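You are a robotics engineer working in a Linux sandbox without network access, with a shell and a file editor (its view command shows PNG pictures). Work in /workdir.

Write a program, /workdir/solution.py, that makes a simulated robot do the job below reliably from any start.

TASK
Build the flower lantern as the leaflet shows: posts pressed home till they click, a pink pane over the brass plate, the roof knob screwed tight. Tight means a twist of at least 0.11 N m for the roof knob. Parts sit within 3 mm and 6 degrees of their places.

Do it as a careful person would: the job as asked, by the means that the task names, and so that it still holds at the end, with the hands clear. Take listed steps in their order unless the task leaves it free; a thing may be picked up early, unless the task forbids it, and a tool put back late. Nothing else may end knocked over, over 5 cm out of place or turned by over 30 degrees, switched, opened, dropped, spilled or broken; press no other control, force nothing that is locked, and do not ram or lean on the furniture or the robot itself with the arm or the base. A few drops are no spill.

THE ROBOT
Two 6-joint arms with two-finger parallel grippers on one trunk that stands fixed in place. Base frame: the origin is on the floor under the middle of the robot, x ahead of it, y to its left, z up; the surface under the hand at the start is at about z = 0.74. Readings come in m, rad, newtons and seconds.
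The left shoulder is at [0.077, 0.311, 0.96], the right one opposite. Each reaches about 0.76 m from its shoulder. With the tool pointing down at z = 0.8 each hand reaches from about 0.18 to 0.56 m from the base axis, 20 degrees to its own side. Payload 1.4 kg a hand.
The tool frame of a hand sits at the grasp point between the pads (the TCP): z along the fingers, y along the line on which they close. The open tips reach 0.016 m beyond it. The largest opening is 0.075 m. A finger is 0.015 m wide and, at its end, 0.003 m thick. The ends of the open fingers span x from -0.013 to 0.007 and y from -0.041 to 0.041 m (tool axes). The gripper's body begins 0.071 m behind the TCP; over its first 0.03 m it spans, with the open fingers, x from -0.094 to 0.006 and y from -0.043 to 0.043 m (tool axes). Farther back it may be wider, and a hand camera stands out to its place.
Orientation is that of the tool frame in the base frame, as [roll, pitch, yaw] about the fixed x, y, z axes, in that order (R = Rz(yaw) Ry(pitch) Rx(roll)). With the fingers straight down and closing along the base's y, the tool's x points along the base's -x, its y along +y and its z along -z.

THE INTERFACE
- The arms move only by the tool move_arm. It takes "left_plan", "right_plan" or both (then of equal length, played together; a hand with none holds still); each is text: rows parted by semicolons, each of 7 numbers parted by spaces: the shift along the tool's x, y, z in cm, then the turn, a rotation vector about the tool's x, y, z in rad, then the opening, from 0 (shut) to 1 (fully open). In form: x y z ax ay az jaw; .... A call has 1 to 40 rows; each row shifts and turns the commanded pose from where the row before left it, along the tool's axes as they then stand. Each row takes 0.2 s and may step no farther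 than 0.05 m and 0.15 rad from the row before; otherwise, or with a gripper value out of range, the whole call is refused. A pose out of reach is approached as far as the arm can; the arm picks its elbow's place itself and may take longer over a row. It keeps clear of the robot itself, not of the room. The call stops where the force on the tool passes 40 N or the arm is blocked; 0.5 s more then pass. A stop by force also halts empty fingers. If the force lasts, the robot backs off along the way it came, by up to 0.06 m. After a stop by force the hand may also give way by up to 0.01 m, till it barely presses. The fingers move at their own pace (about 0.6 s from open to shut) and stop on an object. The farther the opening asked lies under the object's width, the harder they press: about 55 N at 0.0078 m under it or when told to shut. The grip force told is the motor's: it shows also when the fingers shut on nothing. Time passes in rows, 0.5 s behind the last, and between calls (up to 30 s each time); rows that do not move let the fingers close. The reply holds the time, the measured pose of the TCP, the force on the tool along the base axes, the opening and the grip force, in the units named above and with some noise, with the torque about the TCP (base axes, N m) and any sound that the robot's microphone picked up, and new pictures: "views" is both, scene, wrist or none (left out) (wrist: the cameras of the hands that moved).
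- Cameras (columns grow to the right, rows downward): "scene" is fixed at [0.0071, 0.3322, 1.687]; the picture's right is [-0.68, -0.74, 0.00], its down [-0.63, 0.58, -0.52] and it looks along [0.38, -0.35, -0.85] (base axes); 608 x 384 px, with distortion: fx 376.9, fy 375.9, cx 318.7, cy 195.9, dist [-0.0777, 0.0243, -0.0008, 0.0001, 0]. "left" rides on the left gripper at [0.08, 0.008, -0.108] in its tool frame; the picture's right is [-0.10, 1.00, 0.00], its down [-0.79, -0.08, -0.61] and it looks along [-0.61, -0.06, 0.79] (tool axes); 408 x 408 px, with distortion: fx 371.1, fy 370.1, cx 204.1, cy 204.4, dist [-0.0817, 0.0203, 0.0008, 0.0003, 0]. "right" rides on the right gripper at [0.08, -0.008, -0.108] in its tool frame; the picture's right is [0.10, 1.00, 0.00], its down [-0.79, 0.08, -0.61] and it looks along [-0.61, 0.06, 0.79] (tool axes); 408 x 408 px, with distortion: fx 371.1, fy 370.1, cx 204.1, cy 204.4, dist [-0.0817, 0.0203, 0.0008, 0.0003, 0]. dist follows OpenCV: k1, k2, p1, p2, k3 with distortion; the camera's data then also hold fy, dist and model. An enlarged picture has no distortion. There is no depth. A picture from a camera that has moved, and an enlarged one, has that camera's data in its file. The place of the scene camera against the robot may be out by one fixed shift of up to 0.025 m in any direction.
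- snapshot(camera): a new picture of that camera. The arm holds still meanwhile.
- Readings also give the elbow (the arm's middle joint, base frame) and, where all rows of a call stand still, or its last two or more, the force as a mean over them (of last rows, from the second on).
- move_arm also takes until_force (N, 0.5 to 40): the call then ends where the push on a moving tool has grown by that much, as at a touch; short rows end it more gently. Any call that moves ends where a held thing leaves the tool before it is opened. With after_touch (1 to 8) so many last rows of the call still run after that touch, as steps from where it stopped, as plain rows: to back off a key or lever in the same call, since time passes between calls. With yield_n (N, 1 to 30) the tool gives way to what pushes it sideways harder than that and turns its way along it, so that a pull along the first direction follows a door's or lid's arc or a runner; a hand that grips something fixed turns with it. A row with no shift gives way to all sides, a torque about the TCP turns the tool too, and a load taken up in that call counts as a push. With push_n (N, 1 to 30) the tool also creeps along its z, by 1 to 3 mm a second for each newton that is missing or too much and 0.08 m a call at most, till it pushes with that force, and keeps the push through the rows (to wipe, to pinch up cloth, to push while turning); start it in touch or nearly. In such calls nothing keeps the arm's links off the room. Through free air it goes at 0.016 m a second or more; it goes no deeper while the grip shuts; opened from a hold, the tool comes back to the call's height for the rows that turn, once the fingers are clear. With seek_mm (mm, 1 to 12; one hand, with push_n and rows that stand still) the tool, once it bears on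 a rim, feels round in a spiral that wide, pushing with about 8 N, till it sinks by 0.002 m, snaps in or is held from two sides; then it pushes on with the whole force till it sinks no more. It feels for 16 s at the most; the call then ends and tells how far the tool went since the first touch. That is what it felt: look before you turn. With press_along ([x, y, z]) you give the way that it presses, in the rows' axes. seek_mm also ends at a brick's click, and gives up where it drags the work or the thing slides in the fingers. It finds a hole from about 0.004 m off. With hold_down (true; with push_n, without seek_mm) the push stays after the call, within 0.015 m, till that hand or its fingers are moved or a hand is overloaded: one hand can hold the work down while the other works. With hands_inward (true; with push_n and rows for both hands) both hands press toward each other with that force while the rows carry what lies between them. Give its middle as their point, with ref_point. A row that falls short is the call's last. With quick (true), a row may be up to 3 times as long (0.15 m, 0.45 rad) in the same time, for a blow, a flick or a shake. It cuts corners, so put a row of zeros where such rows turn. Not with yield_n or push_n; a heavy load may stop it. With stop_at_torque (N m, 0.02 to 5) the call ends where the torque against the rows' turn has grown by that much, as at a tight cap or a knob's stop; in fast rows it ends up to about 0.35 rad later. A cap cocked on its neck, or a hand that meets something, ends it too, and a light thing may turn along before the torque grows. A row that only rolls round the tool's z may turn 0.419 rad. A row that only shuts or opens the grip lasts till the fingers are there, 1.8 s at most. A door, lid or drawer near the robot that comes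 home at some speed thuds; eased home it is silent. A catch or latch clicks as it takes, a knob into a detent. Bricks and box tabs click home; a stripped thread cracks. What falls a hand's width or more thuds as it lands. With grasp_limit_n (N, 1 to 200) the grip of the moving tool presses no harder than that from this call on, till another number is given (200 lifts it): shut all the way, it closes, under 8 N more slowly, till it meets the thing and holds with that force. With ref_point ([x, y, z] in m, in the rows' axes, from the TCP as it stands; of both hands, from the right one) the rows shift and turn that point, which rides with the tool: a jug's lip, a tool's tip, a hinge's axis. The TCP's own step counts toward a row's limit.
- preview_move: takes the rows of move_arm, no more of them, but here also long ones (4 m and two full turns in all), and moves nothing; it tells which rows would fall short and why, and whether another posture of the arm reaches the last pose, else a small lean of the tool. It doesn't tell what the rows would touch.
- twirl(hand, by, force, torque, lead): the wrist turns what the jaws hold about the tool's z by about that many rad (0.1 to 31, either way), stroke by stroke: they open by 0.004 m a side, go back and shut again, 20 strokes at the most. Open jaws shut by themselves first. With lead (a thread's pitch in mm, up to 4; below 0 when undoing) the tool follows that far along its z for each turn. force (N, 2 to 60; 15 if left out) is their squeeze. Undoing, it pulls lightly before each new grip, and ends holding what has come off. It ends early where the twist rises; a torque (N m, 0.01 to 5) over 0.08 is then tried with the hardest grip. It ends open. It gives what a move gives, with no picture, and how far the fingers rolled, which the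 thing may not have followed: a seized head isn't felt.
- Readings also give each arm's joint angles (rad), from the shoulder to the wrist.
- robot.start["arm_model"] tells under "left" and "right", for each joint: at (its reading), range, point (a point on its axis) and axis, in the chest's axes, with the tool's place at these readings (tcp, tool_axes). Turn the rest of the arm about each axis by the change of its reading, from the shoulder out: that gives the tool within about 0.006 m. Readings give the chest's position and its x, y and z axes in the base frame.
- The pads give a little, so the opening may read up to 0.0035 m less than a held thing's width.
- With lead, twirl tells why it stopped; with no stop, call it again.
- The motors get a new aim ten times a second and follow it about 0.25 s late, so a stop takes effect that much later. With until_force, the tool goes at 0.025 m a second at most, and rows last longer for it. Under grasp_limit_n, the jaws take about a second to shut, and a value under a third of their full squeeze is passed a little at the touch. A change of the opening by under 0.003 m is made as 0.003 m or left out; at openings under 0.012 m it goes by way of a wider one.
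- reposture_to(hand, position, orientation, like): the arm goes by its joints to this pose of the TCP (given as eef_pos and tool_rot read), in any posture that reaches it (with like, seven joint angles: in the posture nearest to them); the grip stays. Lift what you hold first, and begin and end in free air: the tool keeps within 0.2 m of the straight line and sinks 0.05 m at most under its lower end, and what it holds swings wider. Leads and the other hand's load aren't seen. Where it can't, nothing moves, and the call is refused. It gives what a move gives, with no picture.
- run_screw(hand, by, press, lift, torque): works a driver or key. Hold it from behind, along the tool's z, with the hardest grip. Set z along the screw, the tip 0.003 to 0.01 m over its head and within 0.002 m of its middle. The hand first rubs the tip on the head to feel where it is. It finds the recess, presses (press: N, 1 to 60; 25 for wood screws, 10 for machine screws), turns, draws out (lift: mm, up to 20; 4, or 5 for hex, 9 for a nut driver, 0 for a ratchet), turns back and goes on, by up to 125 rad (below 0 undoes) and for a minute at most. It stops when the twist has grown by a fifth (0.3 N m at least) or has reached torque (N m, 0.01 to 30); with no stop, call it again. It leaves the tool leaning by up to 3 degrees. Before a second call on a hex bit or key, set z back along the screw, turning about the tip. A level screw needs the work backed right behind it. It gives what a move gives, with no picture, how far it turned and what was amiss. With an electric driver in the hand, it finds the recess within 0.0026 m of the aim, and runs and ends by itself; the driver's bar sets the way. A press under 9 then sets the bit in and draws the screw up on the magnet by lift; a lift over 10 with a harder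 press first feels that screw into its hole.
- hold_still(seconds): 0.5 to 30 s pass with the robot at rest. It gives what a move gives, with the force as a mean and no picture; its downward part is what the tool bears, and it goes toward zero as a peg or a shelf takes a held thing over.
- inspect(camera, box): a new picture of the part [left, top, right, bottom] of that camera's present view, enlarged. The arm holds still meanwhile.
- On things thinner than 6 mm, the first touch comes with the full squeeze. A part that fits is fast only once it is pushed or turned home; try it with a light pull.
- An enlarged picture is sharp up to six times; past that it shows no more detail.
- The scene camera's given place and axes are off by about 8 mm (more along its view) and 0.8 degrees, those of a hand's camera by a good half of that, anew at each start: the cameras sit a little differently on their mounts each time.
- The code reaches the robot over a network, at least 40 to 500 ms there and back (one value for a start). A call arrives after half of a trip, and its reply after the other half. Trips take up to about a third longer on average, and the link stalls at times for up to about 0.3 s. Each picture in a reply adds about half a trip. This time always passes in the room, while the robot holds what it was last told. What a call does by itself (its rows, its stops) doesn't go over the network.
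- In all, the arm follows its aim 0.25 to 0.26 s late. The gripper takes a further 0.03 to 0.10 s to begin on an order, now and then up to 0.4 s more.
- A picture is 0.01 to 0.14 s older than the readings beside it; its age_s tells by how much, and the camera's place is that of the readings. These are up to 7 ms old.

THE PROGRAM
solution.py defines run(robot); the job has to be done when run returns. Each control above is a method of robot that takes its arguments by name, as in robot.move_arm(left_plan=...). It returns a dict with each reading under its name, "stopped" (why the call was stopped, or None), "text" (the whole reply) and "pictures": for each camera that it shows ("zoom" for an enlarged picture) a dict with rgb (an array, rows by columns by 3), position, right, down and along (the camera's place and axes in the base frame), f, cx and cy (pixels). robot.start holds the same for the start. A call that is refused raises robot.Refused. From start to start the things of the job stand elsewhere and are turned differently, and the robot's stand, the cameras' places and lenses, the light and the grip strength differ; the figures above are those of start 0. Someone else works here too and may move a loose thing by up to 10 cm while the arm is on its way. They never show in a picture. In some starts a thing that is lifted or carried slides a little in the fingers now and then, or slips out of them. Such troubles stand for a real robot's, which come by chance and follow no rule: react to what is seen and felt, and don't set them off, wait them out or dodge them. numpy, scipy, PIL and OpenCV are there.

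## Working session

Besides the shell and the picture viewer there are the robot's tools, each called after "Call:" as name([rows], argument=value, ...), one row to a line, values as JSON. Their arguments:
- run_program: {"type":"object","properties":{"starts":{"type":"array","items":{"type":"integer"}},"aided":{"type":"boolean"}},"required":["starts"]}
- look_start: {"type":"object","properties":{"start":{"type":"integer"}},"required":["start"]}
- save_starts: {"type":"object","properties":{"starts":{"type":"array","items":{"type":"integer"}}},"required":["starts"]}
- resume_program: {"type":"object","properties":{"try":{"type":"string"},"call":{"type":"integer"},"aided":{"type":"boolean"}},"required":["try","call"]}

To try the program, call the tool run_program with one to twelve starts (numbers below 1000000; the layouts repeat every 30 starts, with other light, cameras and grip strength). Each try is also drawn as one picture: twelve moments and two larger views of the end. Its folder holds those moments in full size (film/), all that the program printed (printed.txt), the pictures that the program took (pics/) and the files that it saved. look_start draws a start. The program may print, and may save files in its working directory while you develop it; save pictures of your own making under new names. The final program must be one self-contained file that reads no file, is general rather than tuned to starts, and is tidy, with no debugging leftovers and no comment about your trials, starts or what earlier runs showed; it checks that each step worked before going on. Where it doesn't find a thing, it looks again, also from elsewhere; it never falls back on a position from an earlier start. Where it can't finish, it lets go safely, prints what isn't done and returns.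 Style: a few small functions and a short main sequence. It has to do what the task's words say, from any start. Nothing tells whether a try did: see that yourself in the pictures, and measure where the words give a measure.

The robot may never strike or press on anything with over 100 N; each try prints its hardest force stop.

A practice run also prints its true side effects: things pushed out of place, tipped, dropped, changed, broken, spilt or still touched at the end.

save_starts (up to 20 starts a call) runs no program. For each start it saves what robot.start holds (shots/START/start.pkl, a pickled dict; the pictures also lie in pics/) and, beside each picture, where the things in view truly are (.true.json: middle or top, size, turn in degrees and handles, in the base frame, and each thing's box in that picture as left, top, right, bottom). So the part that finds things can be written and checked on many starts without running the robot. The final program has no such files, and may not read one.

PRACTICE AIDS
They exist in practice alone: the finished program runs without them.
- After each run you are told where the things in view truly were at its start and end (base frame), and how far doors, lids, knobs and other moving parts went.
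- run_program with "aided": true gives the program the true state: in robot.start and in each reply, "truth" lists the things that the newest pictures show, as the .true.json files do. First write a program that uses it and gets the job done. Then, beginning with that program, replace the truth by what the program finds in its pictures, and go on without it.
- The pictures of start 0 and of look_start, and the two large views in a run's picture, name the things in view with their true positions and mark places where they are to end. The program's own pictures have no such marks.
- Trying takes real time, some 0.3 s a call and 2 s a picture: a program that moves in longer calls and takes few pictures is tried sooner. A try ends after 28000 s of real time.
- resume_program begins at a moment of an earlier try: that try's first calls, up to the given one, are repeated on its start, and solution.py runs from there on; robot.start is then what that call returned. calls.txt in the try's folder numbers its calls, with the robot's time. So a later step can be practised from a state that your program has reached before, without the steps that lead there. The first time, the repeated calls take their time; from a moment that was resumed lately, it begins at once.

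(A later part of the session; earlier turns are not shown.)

View /workdir/v/scenes0.png

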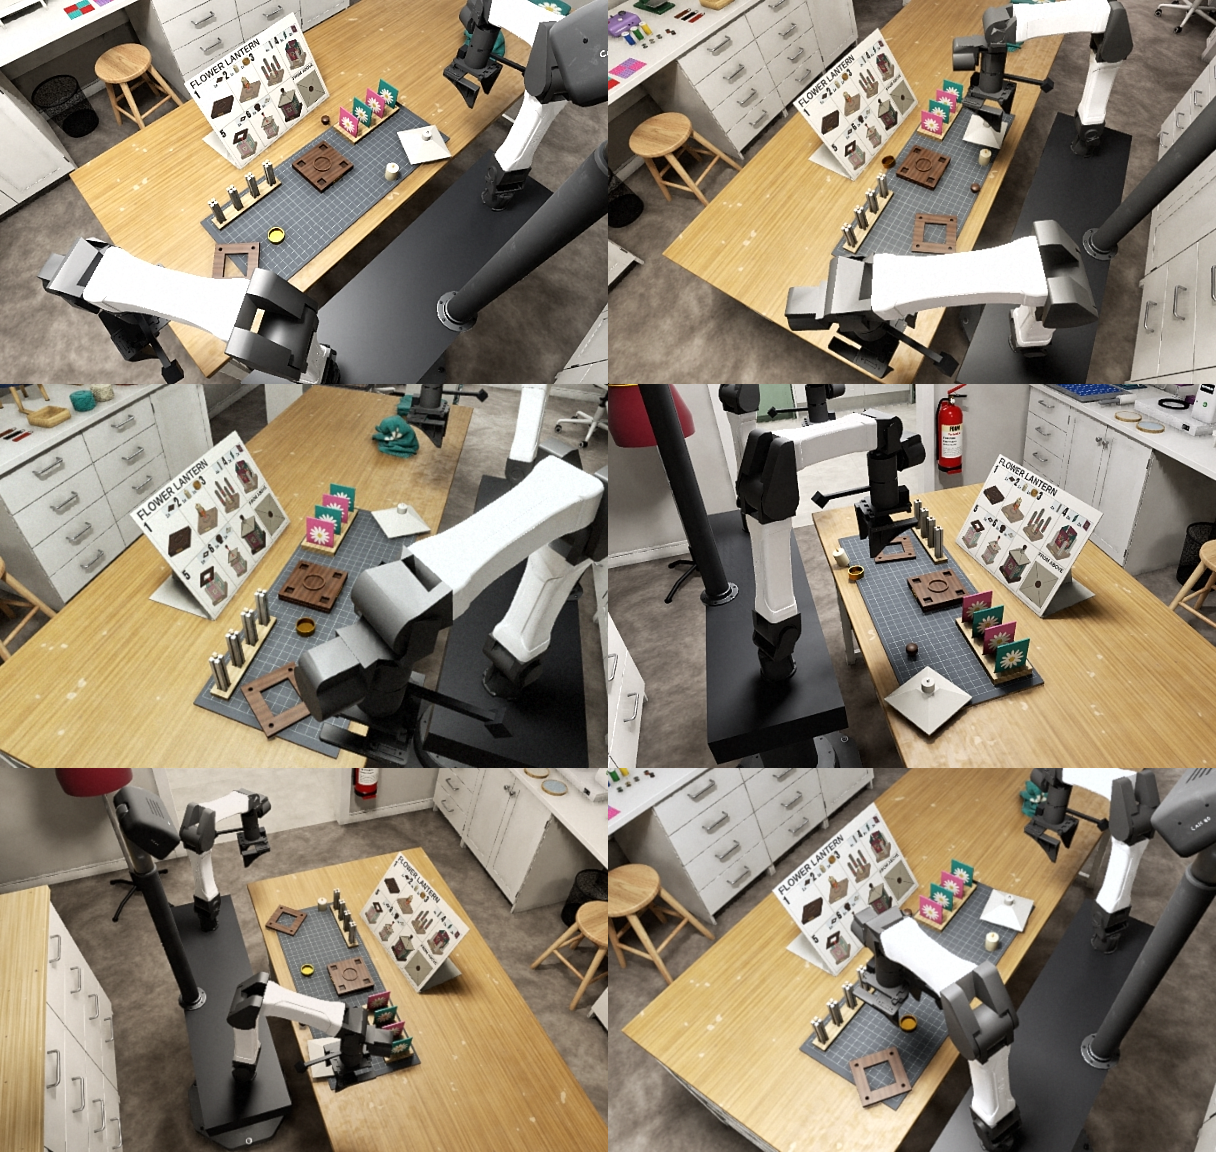

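View /workdir/v/scenes3.png

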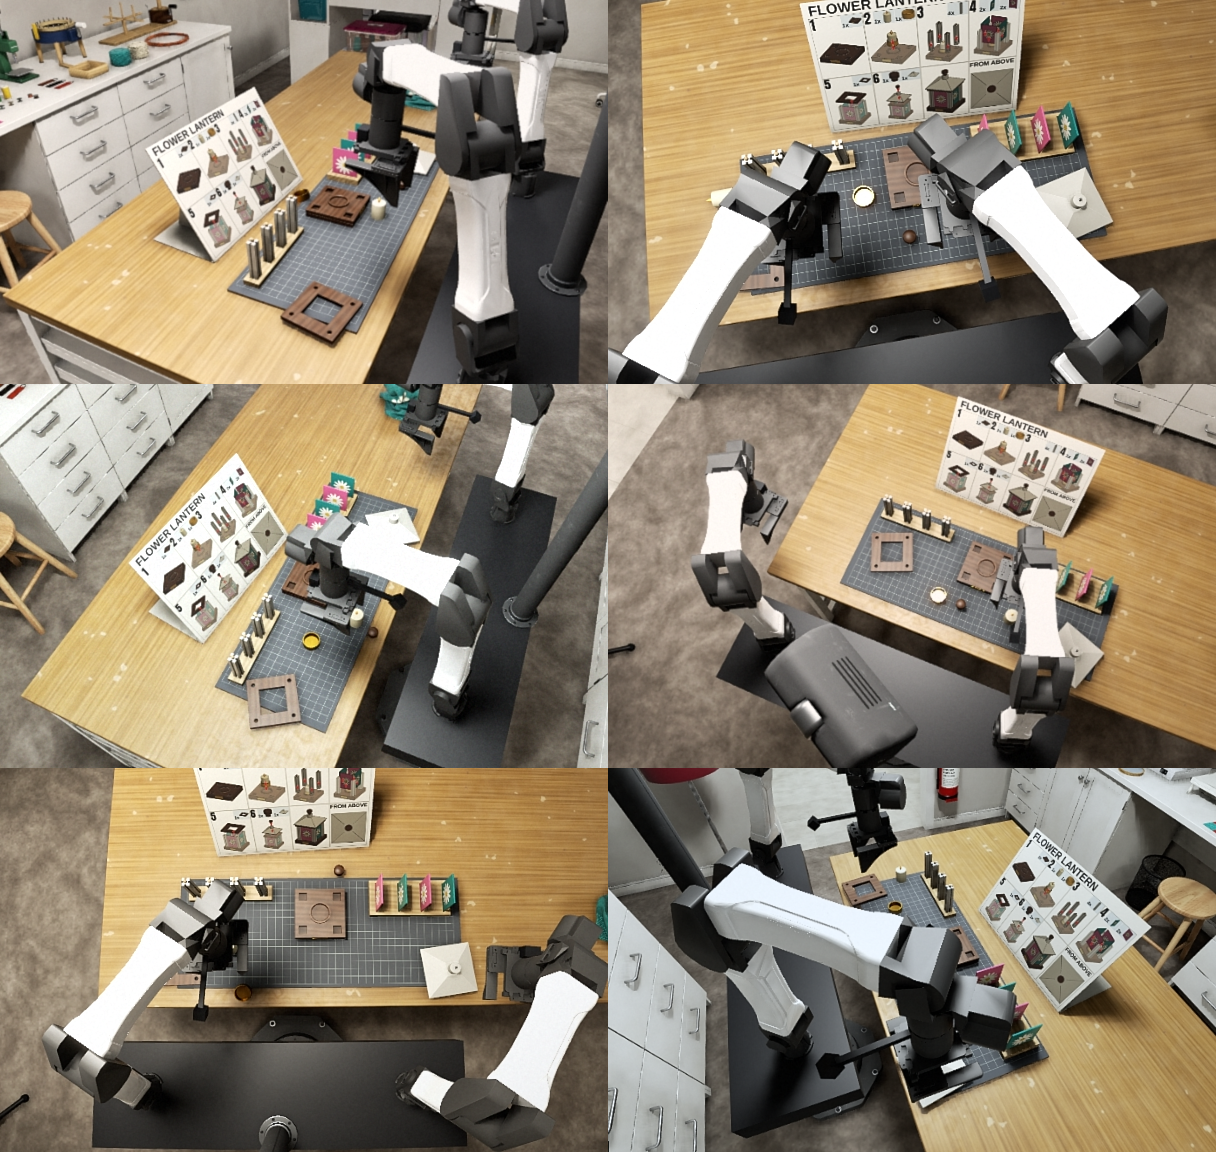

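View /workdir/v/scenes4.png

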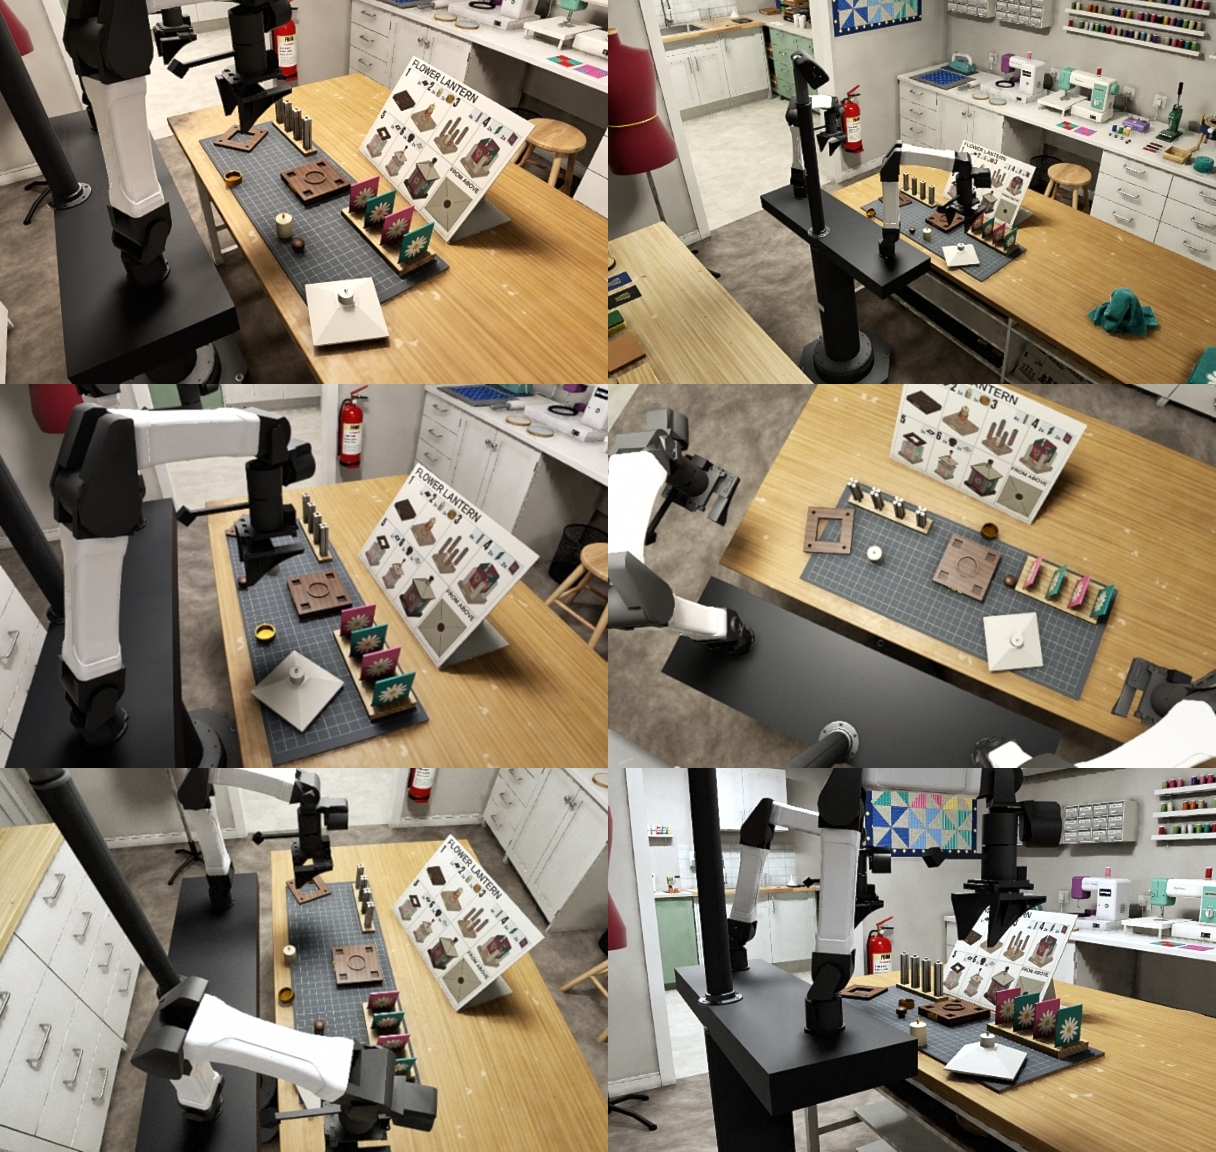

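```bash
cd /workdir; cat > solution.py <<'EOF'
import numpy as np, cv2
def run(robot):
    def z(cam, box, name):
        r = robot.inspect(camera=cam, box=box)
        p = r['pictures']['zoom']
        print(name, {k:(v if k!='rgb' else v.shape) for k,v in p.items()}, r['time_s'])
        cv2.imwrite(name+'.png', p['rgb'][...,::-1])
    z('scene',[185,0,420,135],'leaf')
    z('scene',[190,10,305,80],'leaf1')
    z('scene',[300,0,415,75],'leaf2')
    z('scene',[205,65,315,135],'leaf3')
    z('scene',[305,55,415,125],'leaf4')
EOF
```

```text
(no output)
```

Call:
run_program(starts=[19])

```text
start 19: the program crashed; ended at 1 s after 1 calls; force stops 0; side effects: none; picture: runs/004_start19/film.png
truly, at the start (base frame, m): candle cup middle [0.465, 0.02, 0.758], turned 1.0 degrees; battery candle middle [0.513, 0.324, 0.758], turned -179.0 degrees; flower pane middle [0.536, -0.252, 0.797], turned 0.0 degrees; flower pane middle [0.536, -0.312, 0.797], turned 0.0 degrees; flower pane middle [0.536, -0.432, 0.797], turned 0.0 degrees; flower pane middle [0.536, -0.372, 0.797], turned 0.0 degrees; top frame middle [0.37, 0.263, 0.753], turned 176.0 degrees; lantern roof middle [0.372, -0.416, 0.783], turned -167.0 degrees; lantern post middle [0.553, 0.23, 0.807], turned -90.0 degrees; lantern post middle [0.553, 0.17, 0.807], turned -90.0 degrees; lantern post middle [0.553, 0.11, 0.807], turned -90.0 degrees; lantern post middle [0.553, 0.05, 0.807], turned -90.0 degrees; roof knob middle [0.363, -0.062, 0.762], turned 83.0 degrees; work board middle [0.448, -0.1, 0.753], turned -90.0 degrees; lantern base middle [0.493, -0.1, 0.763], turned -90.0 degrees
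truly, at the end (base frame, m): candle cup middle [0.465, 0.02, 0.758], turned 1.0 degrees; battery candle middle [0.513, 0.324, 0.758], turned -179.0 degrees; flower pane middle [0.536, -0.252, 0.797], turned 0.0 degrees; flower pane middle [0.536, -0.312, 0.797], turned 0.0 degrees; flower pane middle [0.536, -0.432, 0.797], turned 0.0 degrees; flower pane middle [0.536, -0.372, 0.797], turned 0.0 degrees; top frame middle [0.37, 0.263, 0.753], turned 176.0 degrees; lantern roof middle [0.372, -0.416, 0.783], turned -167.0 degrees; lantern post middle [0.553, 0.23, 0.807], turned -90.0 degrees; lantern post middle [0.553, 0.17, 0.807], turned -90.0 degrees; lantern post middle [0.553, 0.11, 0.807], turned -90.0 degrees; lantern post middle [0.553, 0.05, 0.807], turned -90.0 degrees; roof knob middle [0.363, -0.062, 0.762], turned 83.0 degrees; work board middle [0.448, -0.1, 0.753], turned -90.0 degrees; lantern base middle [0.493, -0.1, 0.763], turned -90.0 degrees
Traceback (most recent call last):
  File "solution.py", line 8, in run
    z('scene',[185,0,420,135],'leaf')
    ~^^^^^^^^^^^^^^^^^^^^^^^^^^^^^^^^
  File "solution.py", line 6, in z
    print(name, {k:(v if k!='rgb' else v.shape) for k,v in p.items()}, r['time_s'])
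                                                                       ~^^^^^^^^^^
KeyError: 'time_s'
```

```bash
cd /workdir; sed -i "s/, r\['time_s'\])/, r.keys())/" solution.py; ls -R runs/004_start19
```

```text
runs/004_start19:
calls.txt
film
film.png
pics
printed.txt
solution.py

runs/004_start19/film:
00_0s.png
01_0s.png
02_0s.png
03_0s.png
04_0s.png
05_0s.png
06_1s.png
07_1s.png
08_1s.png
09_1s.png
10_1s.png
11_1s.png

runs/004_start19/pics:
000_left.json
000_left.png
000_right.json
000_right.png
000_scene.json
000_scene.png
001_zoom.json
001_zoom.png
```

Call:
run_program(starts=[19])

```text
start 19: the program ran to its end; ended at 3 s after 5 calls; force stops 0; side effects: none; picture: runs/005_start19/film.png
truly, at the start (base frame, m): candle cup middle [0.465, 0.02, 0.758], turned 1.0 degrees; battery candle middle [0.513, 0.324, 0.758], turned -179.0 degrees; flower pane middle [0.536, -0.252, 0.797], turned 0.0 degrees; flower pane middle [0.536, -0.312, 0.797], turned 0.0 degrees; flower pane middle [0.536, -0.432, 0.797], turned 0.0 degrees; flower pane middle [0.536, -0.372, 0.797], turned 0.0 degrees; top frame middle [0.37, 0.263, 0.753], turned 176.0 degrees; lantern roof middle [0.372, -0.416, 0.783], turned -167.0 degrees; lantern post middle [0.553, 0.23, 0.807], turned -90.0 degrees; lantern post middle [0.553, 0.17, 0.807], turned -90.0 degrees; lantern post middle [0.553, 0.11, 0.807], turned -90.0 degrees; lantern post middle [0.553, 0.05, 0.807], turned -90.0 degrees; roof knob middle [0.363, -0.062, 0.762], turned 83.0 degrees; work board middle [0.448, -0.1, 0.753], turned -90.0 degrees; lantern base middle [0.493, -0.1, 0.763], turned -90.0 degrees
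truly, at the end (base frame, m): candle cup middle [0.465, 0.02, 0.758], turned 1.0 degrees; battery candle middle [0.513, 0.324, 0.758], turned -179.0 degrees; flower pane middle [0.536, -0.252, 0.797], turned 0.0 degrees; flower pane middle [0.536, -0.312, 0.797], turned 0.0 degrees; flower pane middle [0.536, -0.432, 0.797], turned 0.0 degrees; flower pane middle [0.536, -0.372, 0.797], turned 0.0 degrees; top frame middle [0.37, 0.263, 0.753], turned 176.0 degrees; lantern roof middle [0.372, -0.416, 0.783], turned -167.0 degrees; lantern post middle [0.553, 0.23, 0.807], turned -90.0 degrees; lantern post middle [0.553, 0.17, 0.807], turned -90.0 degrees; lantern post middle [0.553, 0.11, 0.807], turned -90.0 degrees; lantern post middle [0.553, 0.05, 0.807], turned -90.0 degrees; roof knob middle [0.363, -0.062, 0.762], turned 83.0 degrees; work board middle [0.448, -0.1, 0.753], turned -90.0 degrees; lantern base middle [0.493, -0.1, 0.763], turned -90.0 degrees
leaf {'position': array([ 0.1995, -0.046 ,  1.8118]), 'right': array([-0.1661, -0.9861,  0.    ]), 'down': array([-0.9566,  0.1611, -0.2428]), 'along': array([ 0.2394, -0.0403, -0.9701]), 'f': 1269.2, 'cx': 346.2, 'cy': 523.9, 'age_s': 0.02, 'rgb': (384, 608, 3)} dict_keys(['stopped', 'text', '2.55 times; it has an f, cx and cy of its own', 'pictures'])
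leaf1 {'position': array([ 0.1995, -0.046 ,  1.8118]), 'right': array([-0.1661, -0.9861,  0.    ]), 'down': array([-0.9566,  0.1611, -0.2428]), 'along': array([ 0.2394, -0.0403, -0.9701]), 'f': 2590.8, 'cx': 679.4, 'cy': 987.0, 'age_s': 0.03, 'rgb': (384, 608, 3)} dict_keys(['stopped', 'text', '5.20 times; it has an f, cx and cy of its own', 'pictures'])
leaf2 {'position': array([ 0.1995, -0.046 ,  1.8118]), 'right': array([-0.1661, -0.9861,  0.    ]), 'down': array([-0.9566,  0.1611, -0.2428]), 'along': array([ 0.2394, -0.0403, -0.9701]), 'f': 2474.9, 'cx': 108.4, 'cy': 988.6, 'age_s': 0.017, 'rgb': (384, 608, 3)} dict_keys(['stopped', 'text', '4.97 times; it has an f, cx and cy of its own', 'pictures'])
leaf3 {'position': array([ 0.1995, -0.046 ,  1.8118]), 'right': array([-0.1661, -0.9861,  0.    ]), 'down': array([-0.9566,  0.1611, -0.2428]), 'along': array([ 0.2394, -0.0403, -0.9701]), 'f': 2684.9, 'cx': 622.9, 'cy': 713.1, 'age_s': 0.04, 'rgb': (384, 608, 3)} dict_keys(['stopped', 'text', '5.39 times; it has an f, cx and cy of its own', 'pictures'])
leaf4 {'position': array([ 0.1995, -0.046 ,  1.8118]), 'right': array([-0.1661, -0.9861,  0.    ]), 'down': array([-0.9566,  0.1611, -0.2428]), 'along': array([ 0.2394, -0.0403, -0.9701]), 'f': 2684.9, 'cx': 79.3, 'cy': 767.4, 'age_s': 0.02, 'rgb': (384, 608, 3)} dict_keys(['stopped', 'text', '5.39 times; it has an f, cx and cy of its own', 'pictures'])
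```

```bash
cd /workdir; ls runs/005_start19; cd runs/005_start19; python3 -c "
import cv2,numpy as np
I=[cv2.imread(f'leaf{i}.png') for i in (1,2,3,4)]
cv2.imwrite('/workdir/v/leaf.png',np.vstack([np.hstack(I[:2]),np.hstack(I[2:])]))
"
```

```text
calls.txt
film
film.png
leaf.png
leaf1.png
leaf2.png
leaf3.png
leaf4.png
pics
printed.txt
solution.py
```

View /workdir/v/leaf.png

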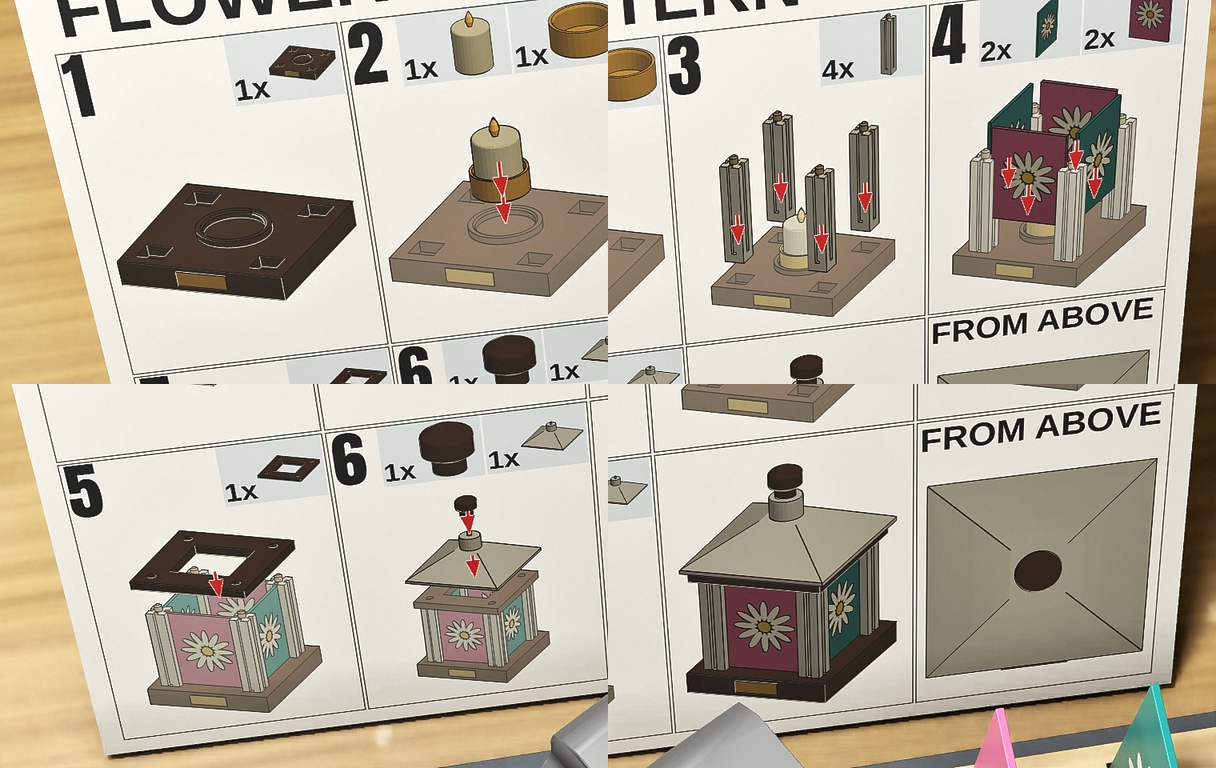

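View /workdir/runs/005_start19/film.png

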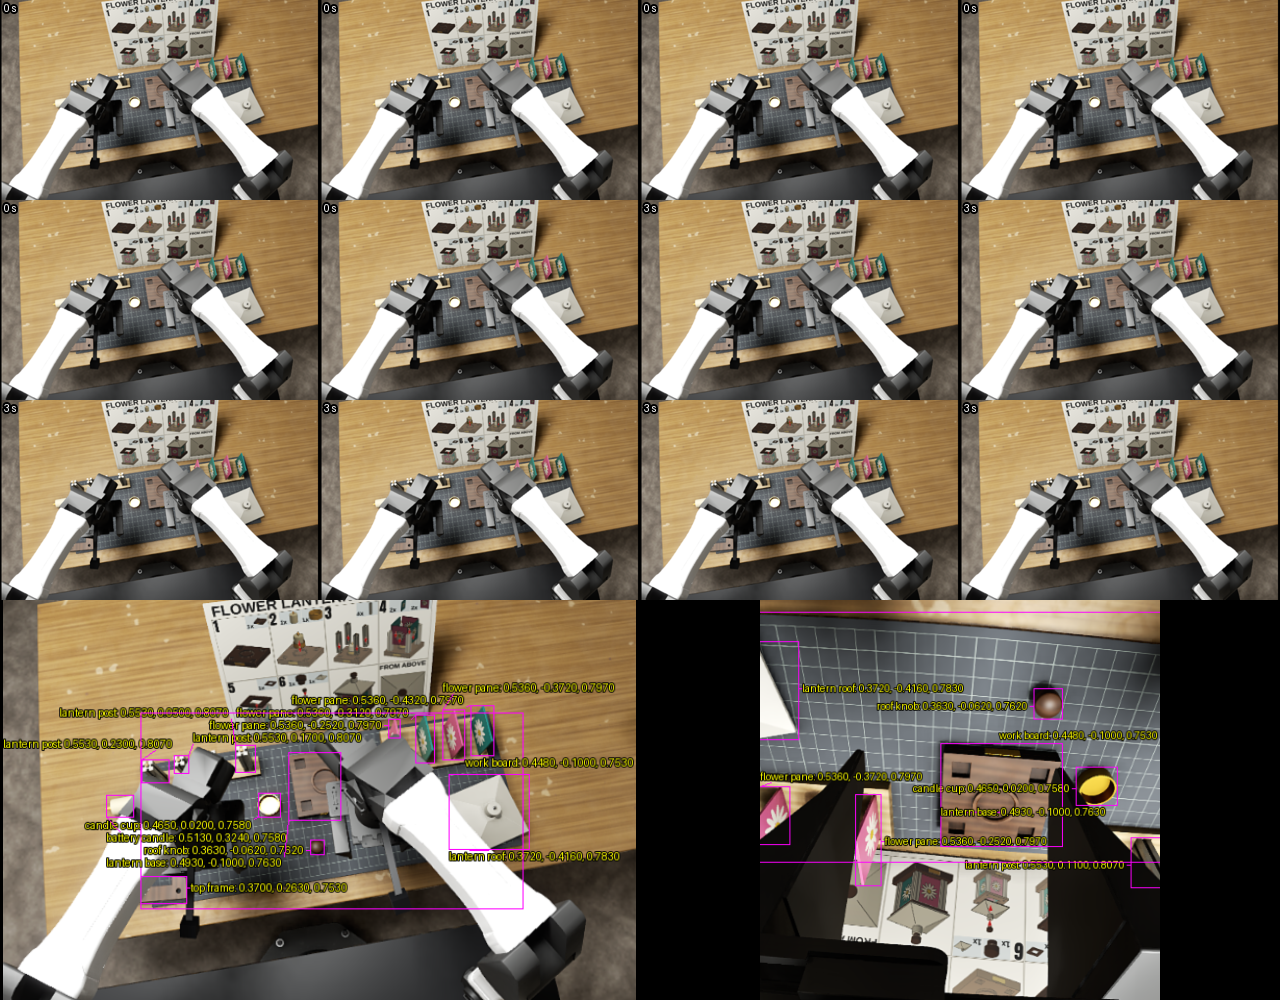

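```bash
mkdir -p /workdir/dev; cd /workdir/dev; cat > kin.py <<'EOF'
import numpy as np, pickle
from scipy.spatial.transform import Rotation as Rot
def rotv(v): return Rot.from_rotvec(v).as_matrix()
def logr(R): return Rot.from_matrix(R).as_rotvec()
def pose(R,p):
    T=np.eye(4); T[:3,:3]=R; T[:3,3]=p; return T
def rod(a,t):
    K=np.array([[0,-a[2],a[1]],[a[2],0,-a[0]],[-a[1],a[0],0]])
    return np.eye(3)+np.sin(t)*K+(1-np.cos(t))*K@K
J=[0,1,3,4,5,6]
class Kin:
    def __init__(s,start,side):
        m=start['arm_model'][side]; c=np.array(start['chest position'])
        s.q0=np.array(m['at'])[J]; s.lim=np.array(m['range'])[J]
        s.P=np.array(m['point'])[J]+c; s.A=np.array(m['axis'])[J]; s.A/=np.linalg.norm(s.A,axis=1)[:,None]
        u,_,v=np.linalg.svd(np.array(m['tool_axes']).T)
        s.T0=pose(u@v,np.array(m['tcp'])+c)
    def fk(s,q,jac=False):
        R=np.eye(3); t=np.zeros(3); P=[];A=[]
        for i in range(6):
            P.append(R@s.P[i]+t);A.append(R@s.A[i])
            r=rod(s.A[i],q[i]-s.q0[i])
            t=t+R@(s.P[i]-r@s.P[i]); R=R@r
        T=pose(R,t)@s.T0
        if not jac: return T
        P=np.array(P);A=np.array(A)
        return T,np.vstack([np.cross(A,T[:3,3]-P).T,A.T]),P
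    def ik(s,T,q=None):
        if q is None:
            d=T[:2,3]-s.P[0,:2]; az=np.arctan2(d[1],d[0])*s.A[0,2]
            q=np.array([az,0.8,1.2,0.8,1.57,0.])
        for i in range(60):
            F,Jm,_=s.fk(q,True)
            e=np.r_[T[:3,3]-F[:3,3],0.2*logr(T[:3,:3]@F[:3,:3].T)]
            if np.linalg.norm(e)<1e-4: break
            Jm=Jm*np.array([1,1,1,.2,.2,.2])[:,None]
            dq=Jm.T@np.linalg.solve(Jm@Jm.T+1e-4*np.eye(6),e)
            dq*=min(1,0.4/np.abs(dq).max())
            q=np.clip(q+dq,s.lim[:,0],s.lim[:,1])
        return q,np.linalg.norm(e)
def Rz(a): return rod([0,0,1],a)
def Ry(a): return rod([0,1,0],a)
DOWN=np.diag([-1.,1,-1])
def tool(yaw,tilt): return Rz(np.radians(yaw))@Ry(-np.radians(tilt))@DOWN
EOF
cat > t1.py <<'EOF'
from kin import *
st=pickle.load(open('../shots/0/start.pkl','rb'))
K={s:Kin(st,s) for s in('left','right')}
k=K['left']
np.set_printoptions(precision=4,suppress=True,linewidth=200)
T,Jm,P=k.fk(np.array([0,0,np.pi/2,np.pi/2,np.pi/2,0]),True); print(T,P,Jm[3:].T)
T,Jm,P=k.fk(np.array([0,0,0,0,np.pi/2,0]),True); print(T,P,Jm[3:].T)
def mint(side,p,yaw,dz=(0,0.05)):
    out=[]
    for t in range(-40,91,5):
        ok=True
        for d in dz:
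            q,e=K[side].ik(pose(tool(yaw,t),np.array(p)+[0,0,d]))
            if e>1e-3 or q[2]<0.45 or abs(q[3])>1.48 or abs(q[5])>2.0: ok=False;break
        if ok: out.append(t)
    return (out[0],out[-1]) if out else None
for bx,by in [(0.493,-0.2),(0.493,-0.1),(0.493,0),(0.493,0.1),(0.443,-0.1),(0.443,0.1)]:
    print('base',bx,by)
    for side in K:
        print(' ',side)
        for dy in (0.15,0.33):
            print('   post',dy,[mint(side,[bx+0.06,by+dy,0.845],y) for y in (-90,0,90)])
        for dx,dy in [(1,1),(1,-1),(-1,1),(-1,-1)]:
            print('   sock',dx,dy,[mint(side,[bx+dx*.046,by+dy*.046,0.855],y) for y in (-90,0,90)])
EOF
time python3 t1.py
```

```text
[[-1.      0.0001 -0.0001  0.281 ]
 [ 0.0001  1.      0.0001  0.3   ]
 [ 0.0001  0.0001 -1.      1.0435]
 [ 0.      0.      0.      1.    ]] [[0.06   0.3    0.919 ]
 [0.08   0.3    0.9599]
 [0.0801 0.3    1.2239]
 [0.325  0.3    1.2839]
 [0.3645 0.3    1.2098]
 [0.325  0.3    1.1746]] [[ 0.      0.     -1.    ]
 [ 0.      1.      0.    ]
 [ 0.      1.      0.    ]
 [ 0.      1.      0.    ]
 [ 1.     -0.     -0.0001]
 [ 0.     -0.0001  1.    ]]
[[ 1.     -0.      0.0001  0.0641]
 [ 0.      1.      0.0001  0.3   ]
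 [-0.0001 -0.0001  1.      1.7092]
 [ 0.      0.      0.      1.    ]] [[ 0.06    0.3     0.919 ]
 [ 0.08    0.3     0.9599]
 [ 0.0801  0.3     1.2239]
 [ 0.0201  0.3     1.4689]
 [-0.0194  0.3     1.5429]
 [ 0.0201  0.3     1.5782]] [[ 0.      0.     -1.    ]
 [ 0.      1.      0.    ]
 [ 0.      1.      0.    ]
 [ 0.      1.     -0.    ]
 [-1.      0.      0.0001]
 [-0.     -0.0001 -1.    ]]
base 0.493 -0.2
  left
   post 0.15 [(55, 90), (40, 90), None]
   post 0.33 [(30, 85), (20, 85), (-30, -10)]
   sock 1 1 [(65, 90), (65, 90), None]
   sock 1 -1 [None, None, None]
   sock -1 1 [(40, 90), (50, 90), None]
   sock -1 -1 [(60, 90), (80, 90), None]
  right
   post 0.15 [(-25, -25), (25, 90), (40, 90)]
   post 0.33 [None, (60, 90), (65, 90)]
   sock 1 1 [(-40, -5), (15, 85), (20, 80)]
   sock 1 -1 [(-35, 10), (10, 85), (5, 50)]
   sock -1 1 [(-40, 20), (-5, 80), (-20, 80)]
   sock -1 -1 [(-40, 40), (-5, 75), (-40, 60)]
base 0.493 -0.1
  left
   post 0.15 [(40, 90), (25, 90), (-25, -25)]
   post 0.33 [(15, 50), (10, 85), (-25, 0)]
   sock 1 1 [(50, 90), (40, 90), None]
   sock 1 -1 [(65, 90), (60, 90), None]
   sock -1 1 [(20, 90), (20, 90), None]
   sock -1 -1 [(40, 90), (45, 90), None]
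  right
   post 0.15 [None, (40, 90), (55, 90)]
   post 0.33 [None, None, None]
   sock 1 1 [(-35, -15), (25, 90), (35, 90)]
   sock 1 -1 [(-40, -5), (15, 85), (20, 85)]
   sock -1 1 [(-40, -10), (5, 85), (0, 90)]
   sock -1 -1 [(-40, 15), (-5, 80), (-15, 85)]
base 0.493 0
  left
   post 0.15 [(25, 85), (15, 85), (-30, -10)]
   post 0.33 [(-20, 0), (10, 80), (15, 20)]
   sock 1 1 [(35, 90), (25, 90), (-30, -15)]
   sock 1 -1 [(50, 90), (40, 90), None]
   sock -1 1 [(5, 90), (5, 85), (-40, -15)]
   sock -1 -1 [(20, 90), (20, 90), None]
  right
   post 0.15 [None, (65, 90), (70, 90)]
   post 0.33 [None, None, None]
   sock 1 1 [None, (40, 90), (50, 90)]
   sock 1 -1 [(-30, -15), (25, 90), (35, 90)]
   sock -1 1 [None, (20, 90), (20, 90)]
   sock -1 -1 [(-40, -15), (5, 85), (5, 90)]
base 0.493 0.1
  left
   post 0.15 [(15, 35), (10, 85), (-25, 0)]
   post 0.33 [(-30, -5), (15, 85), (25, 75)]
   sock 1 1 [(20, 85), (15, 85), (-40, -5)]
   sock 1 -1 [(35, 90), (25, 90), (-35, -15)]
   sock -1 1 [(-15, 85), (-5, 80), (-40, 15)]
   sock -1 -1 [(0, 90), (5, 85), (-40, -10)]
  right
   post 0.15 [None, None, None]
   post 0.33 [None, None, None]
   sock 1 1 [None, (60, 90), (65, 90)]
   sock 1 -1 [None, (40, 90), (50, 90)]
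   sock -1 1 [None, (45, 90), (40, 90)]
   sock -1 -1 [None, (20, 90), (20, 90)]
base 0.443 -0.1
  left
   post 0.15 [(15, 90), (15, 85), (-40, -5)]
   post 0.33 [(-25, 65), (0, 80), (-40, 30)]
   sock 1 1 [(35, 90), (30, 90), None]
   sock 1 -1 [(50, 90), (50, 90), None]
   sock -1 1 [(10, 90), (10, 90), None]
   sock -1 -1 [(30, 90), (35, 90), None]
  right
   post 0.15 [None, (30, 90), (35, 90)]
   post 0.33 [None, (85, 90), (70, 90)]
   sock 1 1 [(-40, -5), (10, 85), (15, 90)]
   sock 1 -1 [(-40, 15), (5, 80), (-5, 85)]
   sock -1 1 [(-40, -25), (-5, 85), (-10, 85)]
   sock -1 -1 [(-40, 10), (-10, 75), (-25, 85)]
base 0.443 0.1
  left
   post 0.15 [(-30, 60), (0, 80), (-40, 35)]
   post 0.33 [(-40, 15), (5, 80), (-5, 80)]
   sock 1 1 [(-5, 85), (5, 80), (-40, 15)]
   sock 1 -1 [(15, 90), (10, 85), (-40, -5)]
   sock -1 1 [(-25, 85), (-10, 75), (-40, 10)]
   sock -1 -1 [(-10, 85), (-5, 85), (-40, -25)]
  right
   post 0.15 [None, None, (75, 90)]
   post 0.33 [None, None, None]
   sock 1 1 [None, (50, 90), (50, 90)]
   sock 1 -1 [None, (30, 90), (35, 90)]
   sock -1 1 [None, (35, 90), (30, 90)]
   sock -1 -1 [None, (10, 90), (10, 90)]
real	0m43.257s
user	0m43.310s
sys	0m0.052s
```

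```bash
cd /workdir; cat > dev/lib0.py <<'EOF'
import sys; sys.path.insert(0,'/workdir/dev')
from kin import *
import cv2, pickle
np.set_printoptions(precision=4,suppress=True,linewidth=200)
def rpy(v): return Rot.from_euler('xyz',v).as_matrix()
class Arm:
    def __init__(s,robot,side):
        s.r=robot; s.side=side; s.k=Kin(robot.start,side); s.read(robot.start); s.cmd=s.T.copy(); s.jaw=1.0
    def read(s,r):
        s.last=r
        s.T=pose(rpy(r[s.side+'_tool_rot']),r[s.side+'_eef_pos']); s.q=np.array(r[s.side+'_joint angles'])[J]
        s.F=np.array(r[s.side+'_wrist_force']); s.open=r[s.side+'_opening']
    def rows(s,T,step=0.03,turn=0.12):
        n=max(1,int(np.ceil(max(np.linalg.norm(T[:3,3]-s.cmd[:3,3])/step,np.linalg.norm(logr(s.cmd[:3,:3].T@T[:3,:3]))/turn))))
        w=logr(s.cmd[:3,:3].T@T[:3,:3])/n; d=(T[:3,3]-s.cmd[:3,3])/n; R=s.cmd[:3,:3]; out=[]
        for i in range(n):
            out.append(np.r_[100*R.T@d,w,s.jaw]); R=R@rotv(w)
        s.cmd=T.copy(); return out
    def send(s,rows,**kw):
        r=s.r.move_arm(**{s.side+'_plan':'; '.join(' '.join(f'{v:.4f}' for v in row) for row in rows)},**kw); s.read(r); return r
    def go(s,T,step=0.03,**kw):
        r=s.send(s.rows(T,step),**kw); s.rep(); return r
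    def rep(s):
        print(s.side,'t',s.last['time_s'],'cmd',s.cmd[:3,3],'err mm',1000*(s.T[:3,3]-s.cmd[:3,3]),'deg',np.degrees(logr(s.T[:3,:3]@s.cmd[:3,:3].T)),'F',s.F,'q',s.q,s.last['stopped'])
LOG=[]
def keep(name,p,arm=None):
    cv2.imwrite(name+'.png',p['rgb'][...,::-1]); LOG.append((name,p,None if arm is None else (arm.T,arm.q,arm.open))); pickle.dump(LOG,open('log.pkl','wb'))
EOF
cat > solution.py <<'EOF'
import sys; sys.path.insert(0,'/workdir/dev')
from lib0 import *
def run(robot):
    R=Arm(robot,'right'); L=Arm(robot,'left')
    def snap(a,name,boxes=()):
        r=robot.snapshot(camera=a.side); keep(name,r['pictures'][a.side],a)
        for i,b in enumerate(boxes):
            r=robot.inspect(camera=a.side,box=b); keep(name+f'_z{i}',r['pictures']['zoom'],a)
    r=R.go(pose(tool(0,0),[0.33,-0.3,0.95])); print(r['text'])
    R.go(pose(tool(0,10),[0.43,-0.1,0.88]))
    snap(R,'base1',[[60,40,348,328]])
    R.go(pose(tool(0,10),[0.50,-0.1,0.86]))
    snap(R,'base2',[[60,0,348,288]])
    for i in range(6):
        T=R.cmd.copy(); T[1,3]+=0.001; R.go(T)
    for i in range(6):
        T=R.cmd.copy(); T[1,3]-=0.001; R.go(T)
    for i in range(6):
        T=R.cmd.copy(); T[0,3]-=0.001; R.go(T)
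    for i in range(6):
        T=R.cmd.copy(); T[2,3]+=0.001; R.go(T)
    for i in range(6):
        T=R.cmd.copy(); T[2,3]-=0.001; R.go(T)
    R.go(pose(tool(0,10),[0.50,-0.1,0.92]))
    R.go(pose(tool(0,20),[0.52,-0.33,0.91]))
    snap(R,'panes',[[60,40,348,328]])
    R.go(pose(tool(0,0),[0.33,-0.40,0.90]))
    snap(R,'roof',[[60,40,348,328]])
    L.go(pose(tool(0,20),[0.45,0.17,0.95]))
    L.go(pose(tool(0,20),[0.55,0.17,0.90]))
    snap(L,'posts',[[104,80,304,280]])
    L.go(pose(tool(0,30),[0.50,0.17,0.84]))
    snap(L,'posts2',[[104,140,304,340]])
    L.go(pose(tool(0,0),[0.41,0.27,0.87]))
    snap(L,'frame',[[60,20,348,308]])
EOF
```

```text
(no output)
```

Call:
run_program(starts=[22])

```text
start 22: the program ran to its end; ended at 43 s after 54 calls; force stops 0; side effects: none; picture: runs/006_start22/film.png
truly, at the start (base frame, m): candle cup middle [0.286, 0.102, 0.755], turned 60.0 degrees; battery candle middle [0.404, 0.138, 0.778], turned 54.0 degrees; flower pane middle [0.536, -0.252, 0.797], turned 0.0 degrees; flower pane middle [0.536, -0.312, 0.797], turned 0.0 degrees; flower pane middle [0.536, -0.432, 0.797], turned 0.0 degrees; flower pane middle [0.536, -0.372, 0.797], turned 0.0 degrees; top frame middle [0.367, 0.271, 0.753], turned 1.0 degrees; lantern roof middle [0.341, -0.439, 0.783], turned 98.0 degrees; lantern post middle [0.553, 0.23, 0.807], turned -90.0 degrees; lantern post middle [0.553, 0.17, 0.807], turned -90.0 degrees; lantern post middle [0.553, 0.11, 0.807], turned -90.0 degrees; lantern post middle [0.553, 0.05, 0.807], turned -90.0 degrees; roof knob middle [0.615, -0.153, 0.754], turned 63.0 degrees; lantern base middle [0.493, -0.1, 0.763], turned -90.0 degrees; work board middle [0.448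, -0.1, 0.753], turned -90.0 degrees
truly, at the end (base frame, m): candle cup middle [0.286, 0.102, 0.755], turned 60.0 degrees; battery candle middle [0.404, 0.138, 0.778], turned 54.0 degrees; flower pane middle [0.536, -0.252, 0.797], turned 0.0 degrees; flower pane middle [0.536, -0.312, 0.797], turned 0.0 degrees; flower pane middle [0.536, -0.432, 0.797], turned 0.0 degrees; flower pane middle [0.536, -0.372, 0.797], turned 0.0 degrees; top frame middle [0.367, 0.271, 0.753], turned 1.0 degrees; lantern roof middle [0.341, -0.439, 0.783], turned 98.0 degrees; lantern post middle [0.553, 0.23, 0.807], turned -90.0 degrees; lantern post middle [0.553, 0.17, 0.807], turned -90.0 degrees; lantern post middle [0.553, 0.11, 0.807], turned -90.0 degrees; lantern post middle [0.553, 0.05, 0.807], turned -90.0 degrees; roof knob middle [0.615, -0.153, 0.754], turned 63.0 degrees; work board middle [0.448, -0.1, 0.753], turned -90.0 degrees; lantern base middle [0.493, -0.1, 0.763], turned -90.0 degrees
44 0.41 ] None
right t 23.5 cmd [ 0.494 -0.1    0.864] err mm [ 1.  -0.3 -1.1] deg [-0.0897 -0.0842  0.1899] F [8.2 4.1 0.1] q [0.419 0.906 0.965 1.108 1.644 0.41 ] None
right t 24.3 cmd [ 0.494 -0.1    0.865] err mm [ 0.4  0.1 -2.1] deg [-0.2028  0.0302  0.1702] F [ 0.4  0.2 -2.1] q [0.421 0.908 0.965 1.11  1.644 0.41 ] None
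right t 25.1 cmd [ 0.494 -0.1    0.866] err mm [ 0.9 -0.3 -2.1] deg [-0.0897 -0.0842  0.1899] F [ 0.8  0.2 -1.1] q [0.419 0.908 0.96  1.115 1.644 0.41 ] None
right t 25.9 cmd [ 0.494 -0.1    0.865] err mm [-0.3 -0.7 -1.3] deg [-0.2029  0.0875  0.1703] F [7.8 4.1 1.3] q [0.419 0.904 0.965 1.114 1.644 0.41 ] None
right t 26.7 cmd [ 0.494 -0.1    0.864] err mm [-0.4 -0.6 -0.6] deg [-0.2029  0.0875  0.1703] F [5.  2.9 0.1] q [0.419 0.906 0.965 1.114 1.644 0.41 ] None
right t 27.5 cmd [ 0.494 -0.1    0.863] err mm [-0.9 -0.7 -0.2] deg [-0.2031  0.2021  0.1705] F [ 3.3  1.6 -0.1] q [0.421 0.904 0.969 1.112 1.644 0.41 ] None
right t 28.3 cmd [ 0.494 -0.1    0.862] err mm [ 0.  -1.1 -0.1] deg [-0.2029  0.0875  0.1703] F [2.5 1.7 0.8] q [0.419 0.906 0.97  1.108 1.644 0.41 ] None
right t 29.1 cmd [ 0.494 -0.1    0.861] err mm [ 0.  -1.1  0.4] deg [-0.2029  0.0875  0.1703] F [ 1.1 -0.6  0.8] q [0.419 0.906 0.972 1.107 1.644 0.41 ] None
right t 29.9 cmd [ 0.494 -0.1    0.86 ] err mm [-0.7 -0.8  0.1] deg [-0.2029  0.0875  0.1703] F [6.3 2.2 1.2] q [0.419 0.904 0.981 1.1   1.644 0.41 ] None
right t 31.1 cmd [ 0.5  -0.1   0.92] err mm [-0.1 -0.2 -1.1] deg [-0.316   0.3168  0.0365] F [5.4 3.1 1.6] q [0.415 0.988 0.592 1.408 1.644 0.408] None
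right t 33.3 cmd [ 0.52 -0.33  0.91] err mm [-2.1 -0.8 -1.4] deg [-0.3012  0.5197 -0.1995] F [ 9.  -0.6  1.2] q [-0.066  0.602  1.319  0.88   1.555 -0.063] None
right t 35.6 cmd [ 0.33 -0.4   0.9 ] err mm [ 0.8  0.4 -0.4] deg [ 0.2044 -0.5162 -0.3195] F [ 4.7 -2.   0. ] q [-0.311  0.26   1.852  1.023  1.566 -0.305] None
left t 37.7 cmd [0.45 0.17 0.95] err mm [-2.3 -0.3  0.3] deg [-0.1963  0.5759  0.4229] F [-5.8  1.8 -2.4] q [0.335 0.391 1.468 0.962 1.681 0.325] None
left t 39.2 cmd [0.55 0.17 0.9 ] err mm [0.5 0.1 0.8] deg [-0.0847 -0.3402  0.289 ] F [-10.7   2.6  -2.1] q [0.267 0.827 0.972 1.    1.662 0.257] None
left t 40.8 cmd [0.5  0.17 0.84] err mm [-2.1  0.4 -1.4] deg [-0.1783  0.4355 -0.1935] F [ 6.3 -2.1 -0.5] q [0.316 0.539 1.751 0.354 1.721 0.276] None
left t 42.7 cmd [0.41 0.27 0.87] err mm [-0.4 -0.1 -0.2] deg [ 0.2062 -0.114   0.3206] F [-1.7  1.6  0. ] q [0.077 0.532 1.59  1.016 1.574 0.082] None
```

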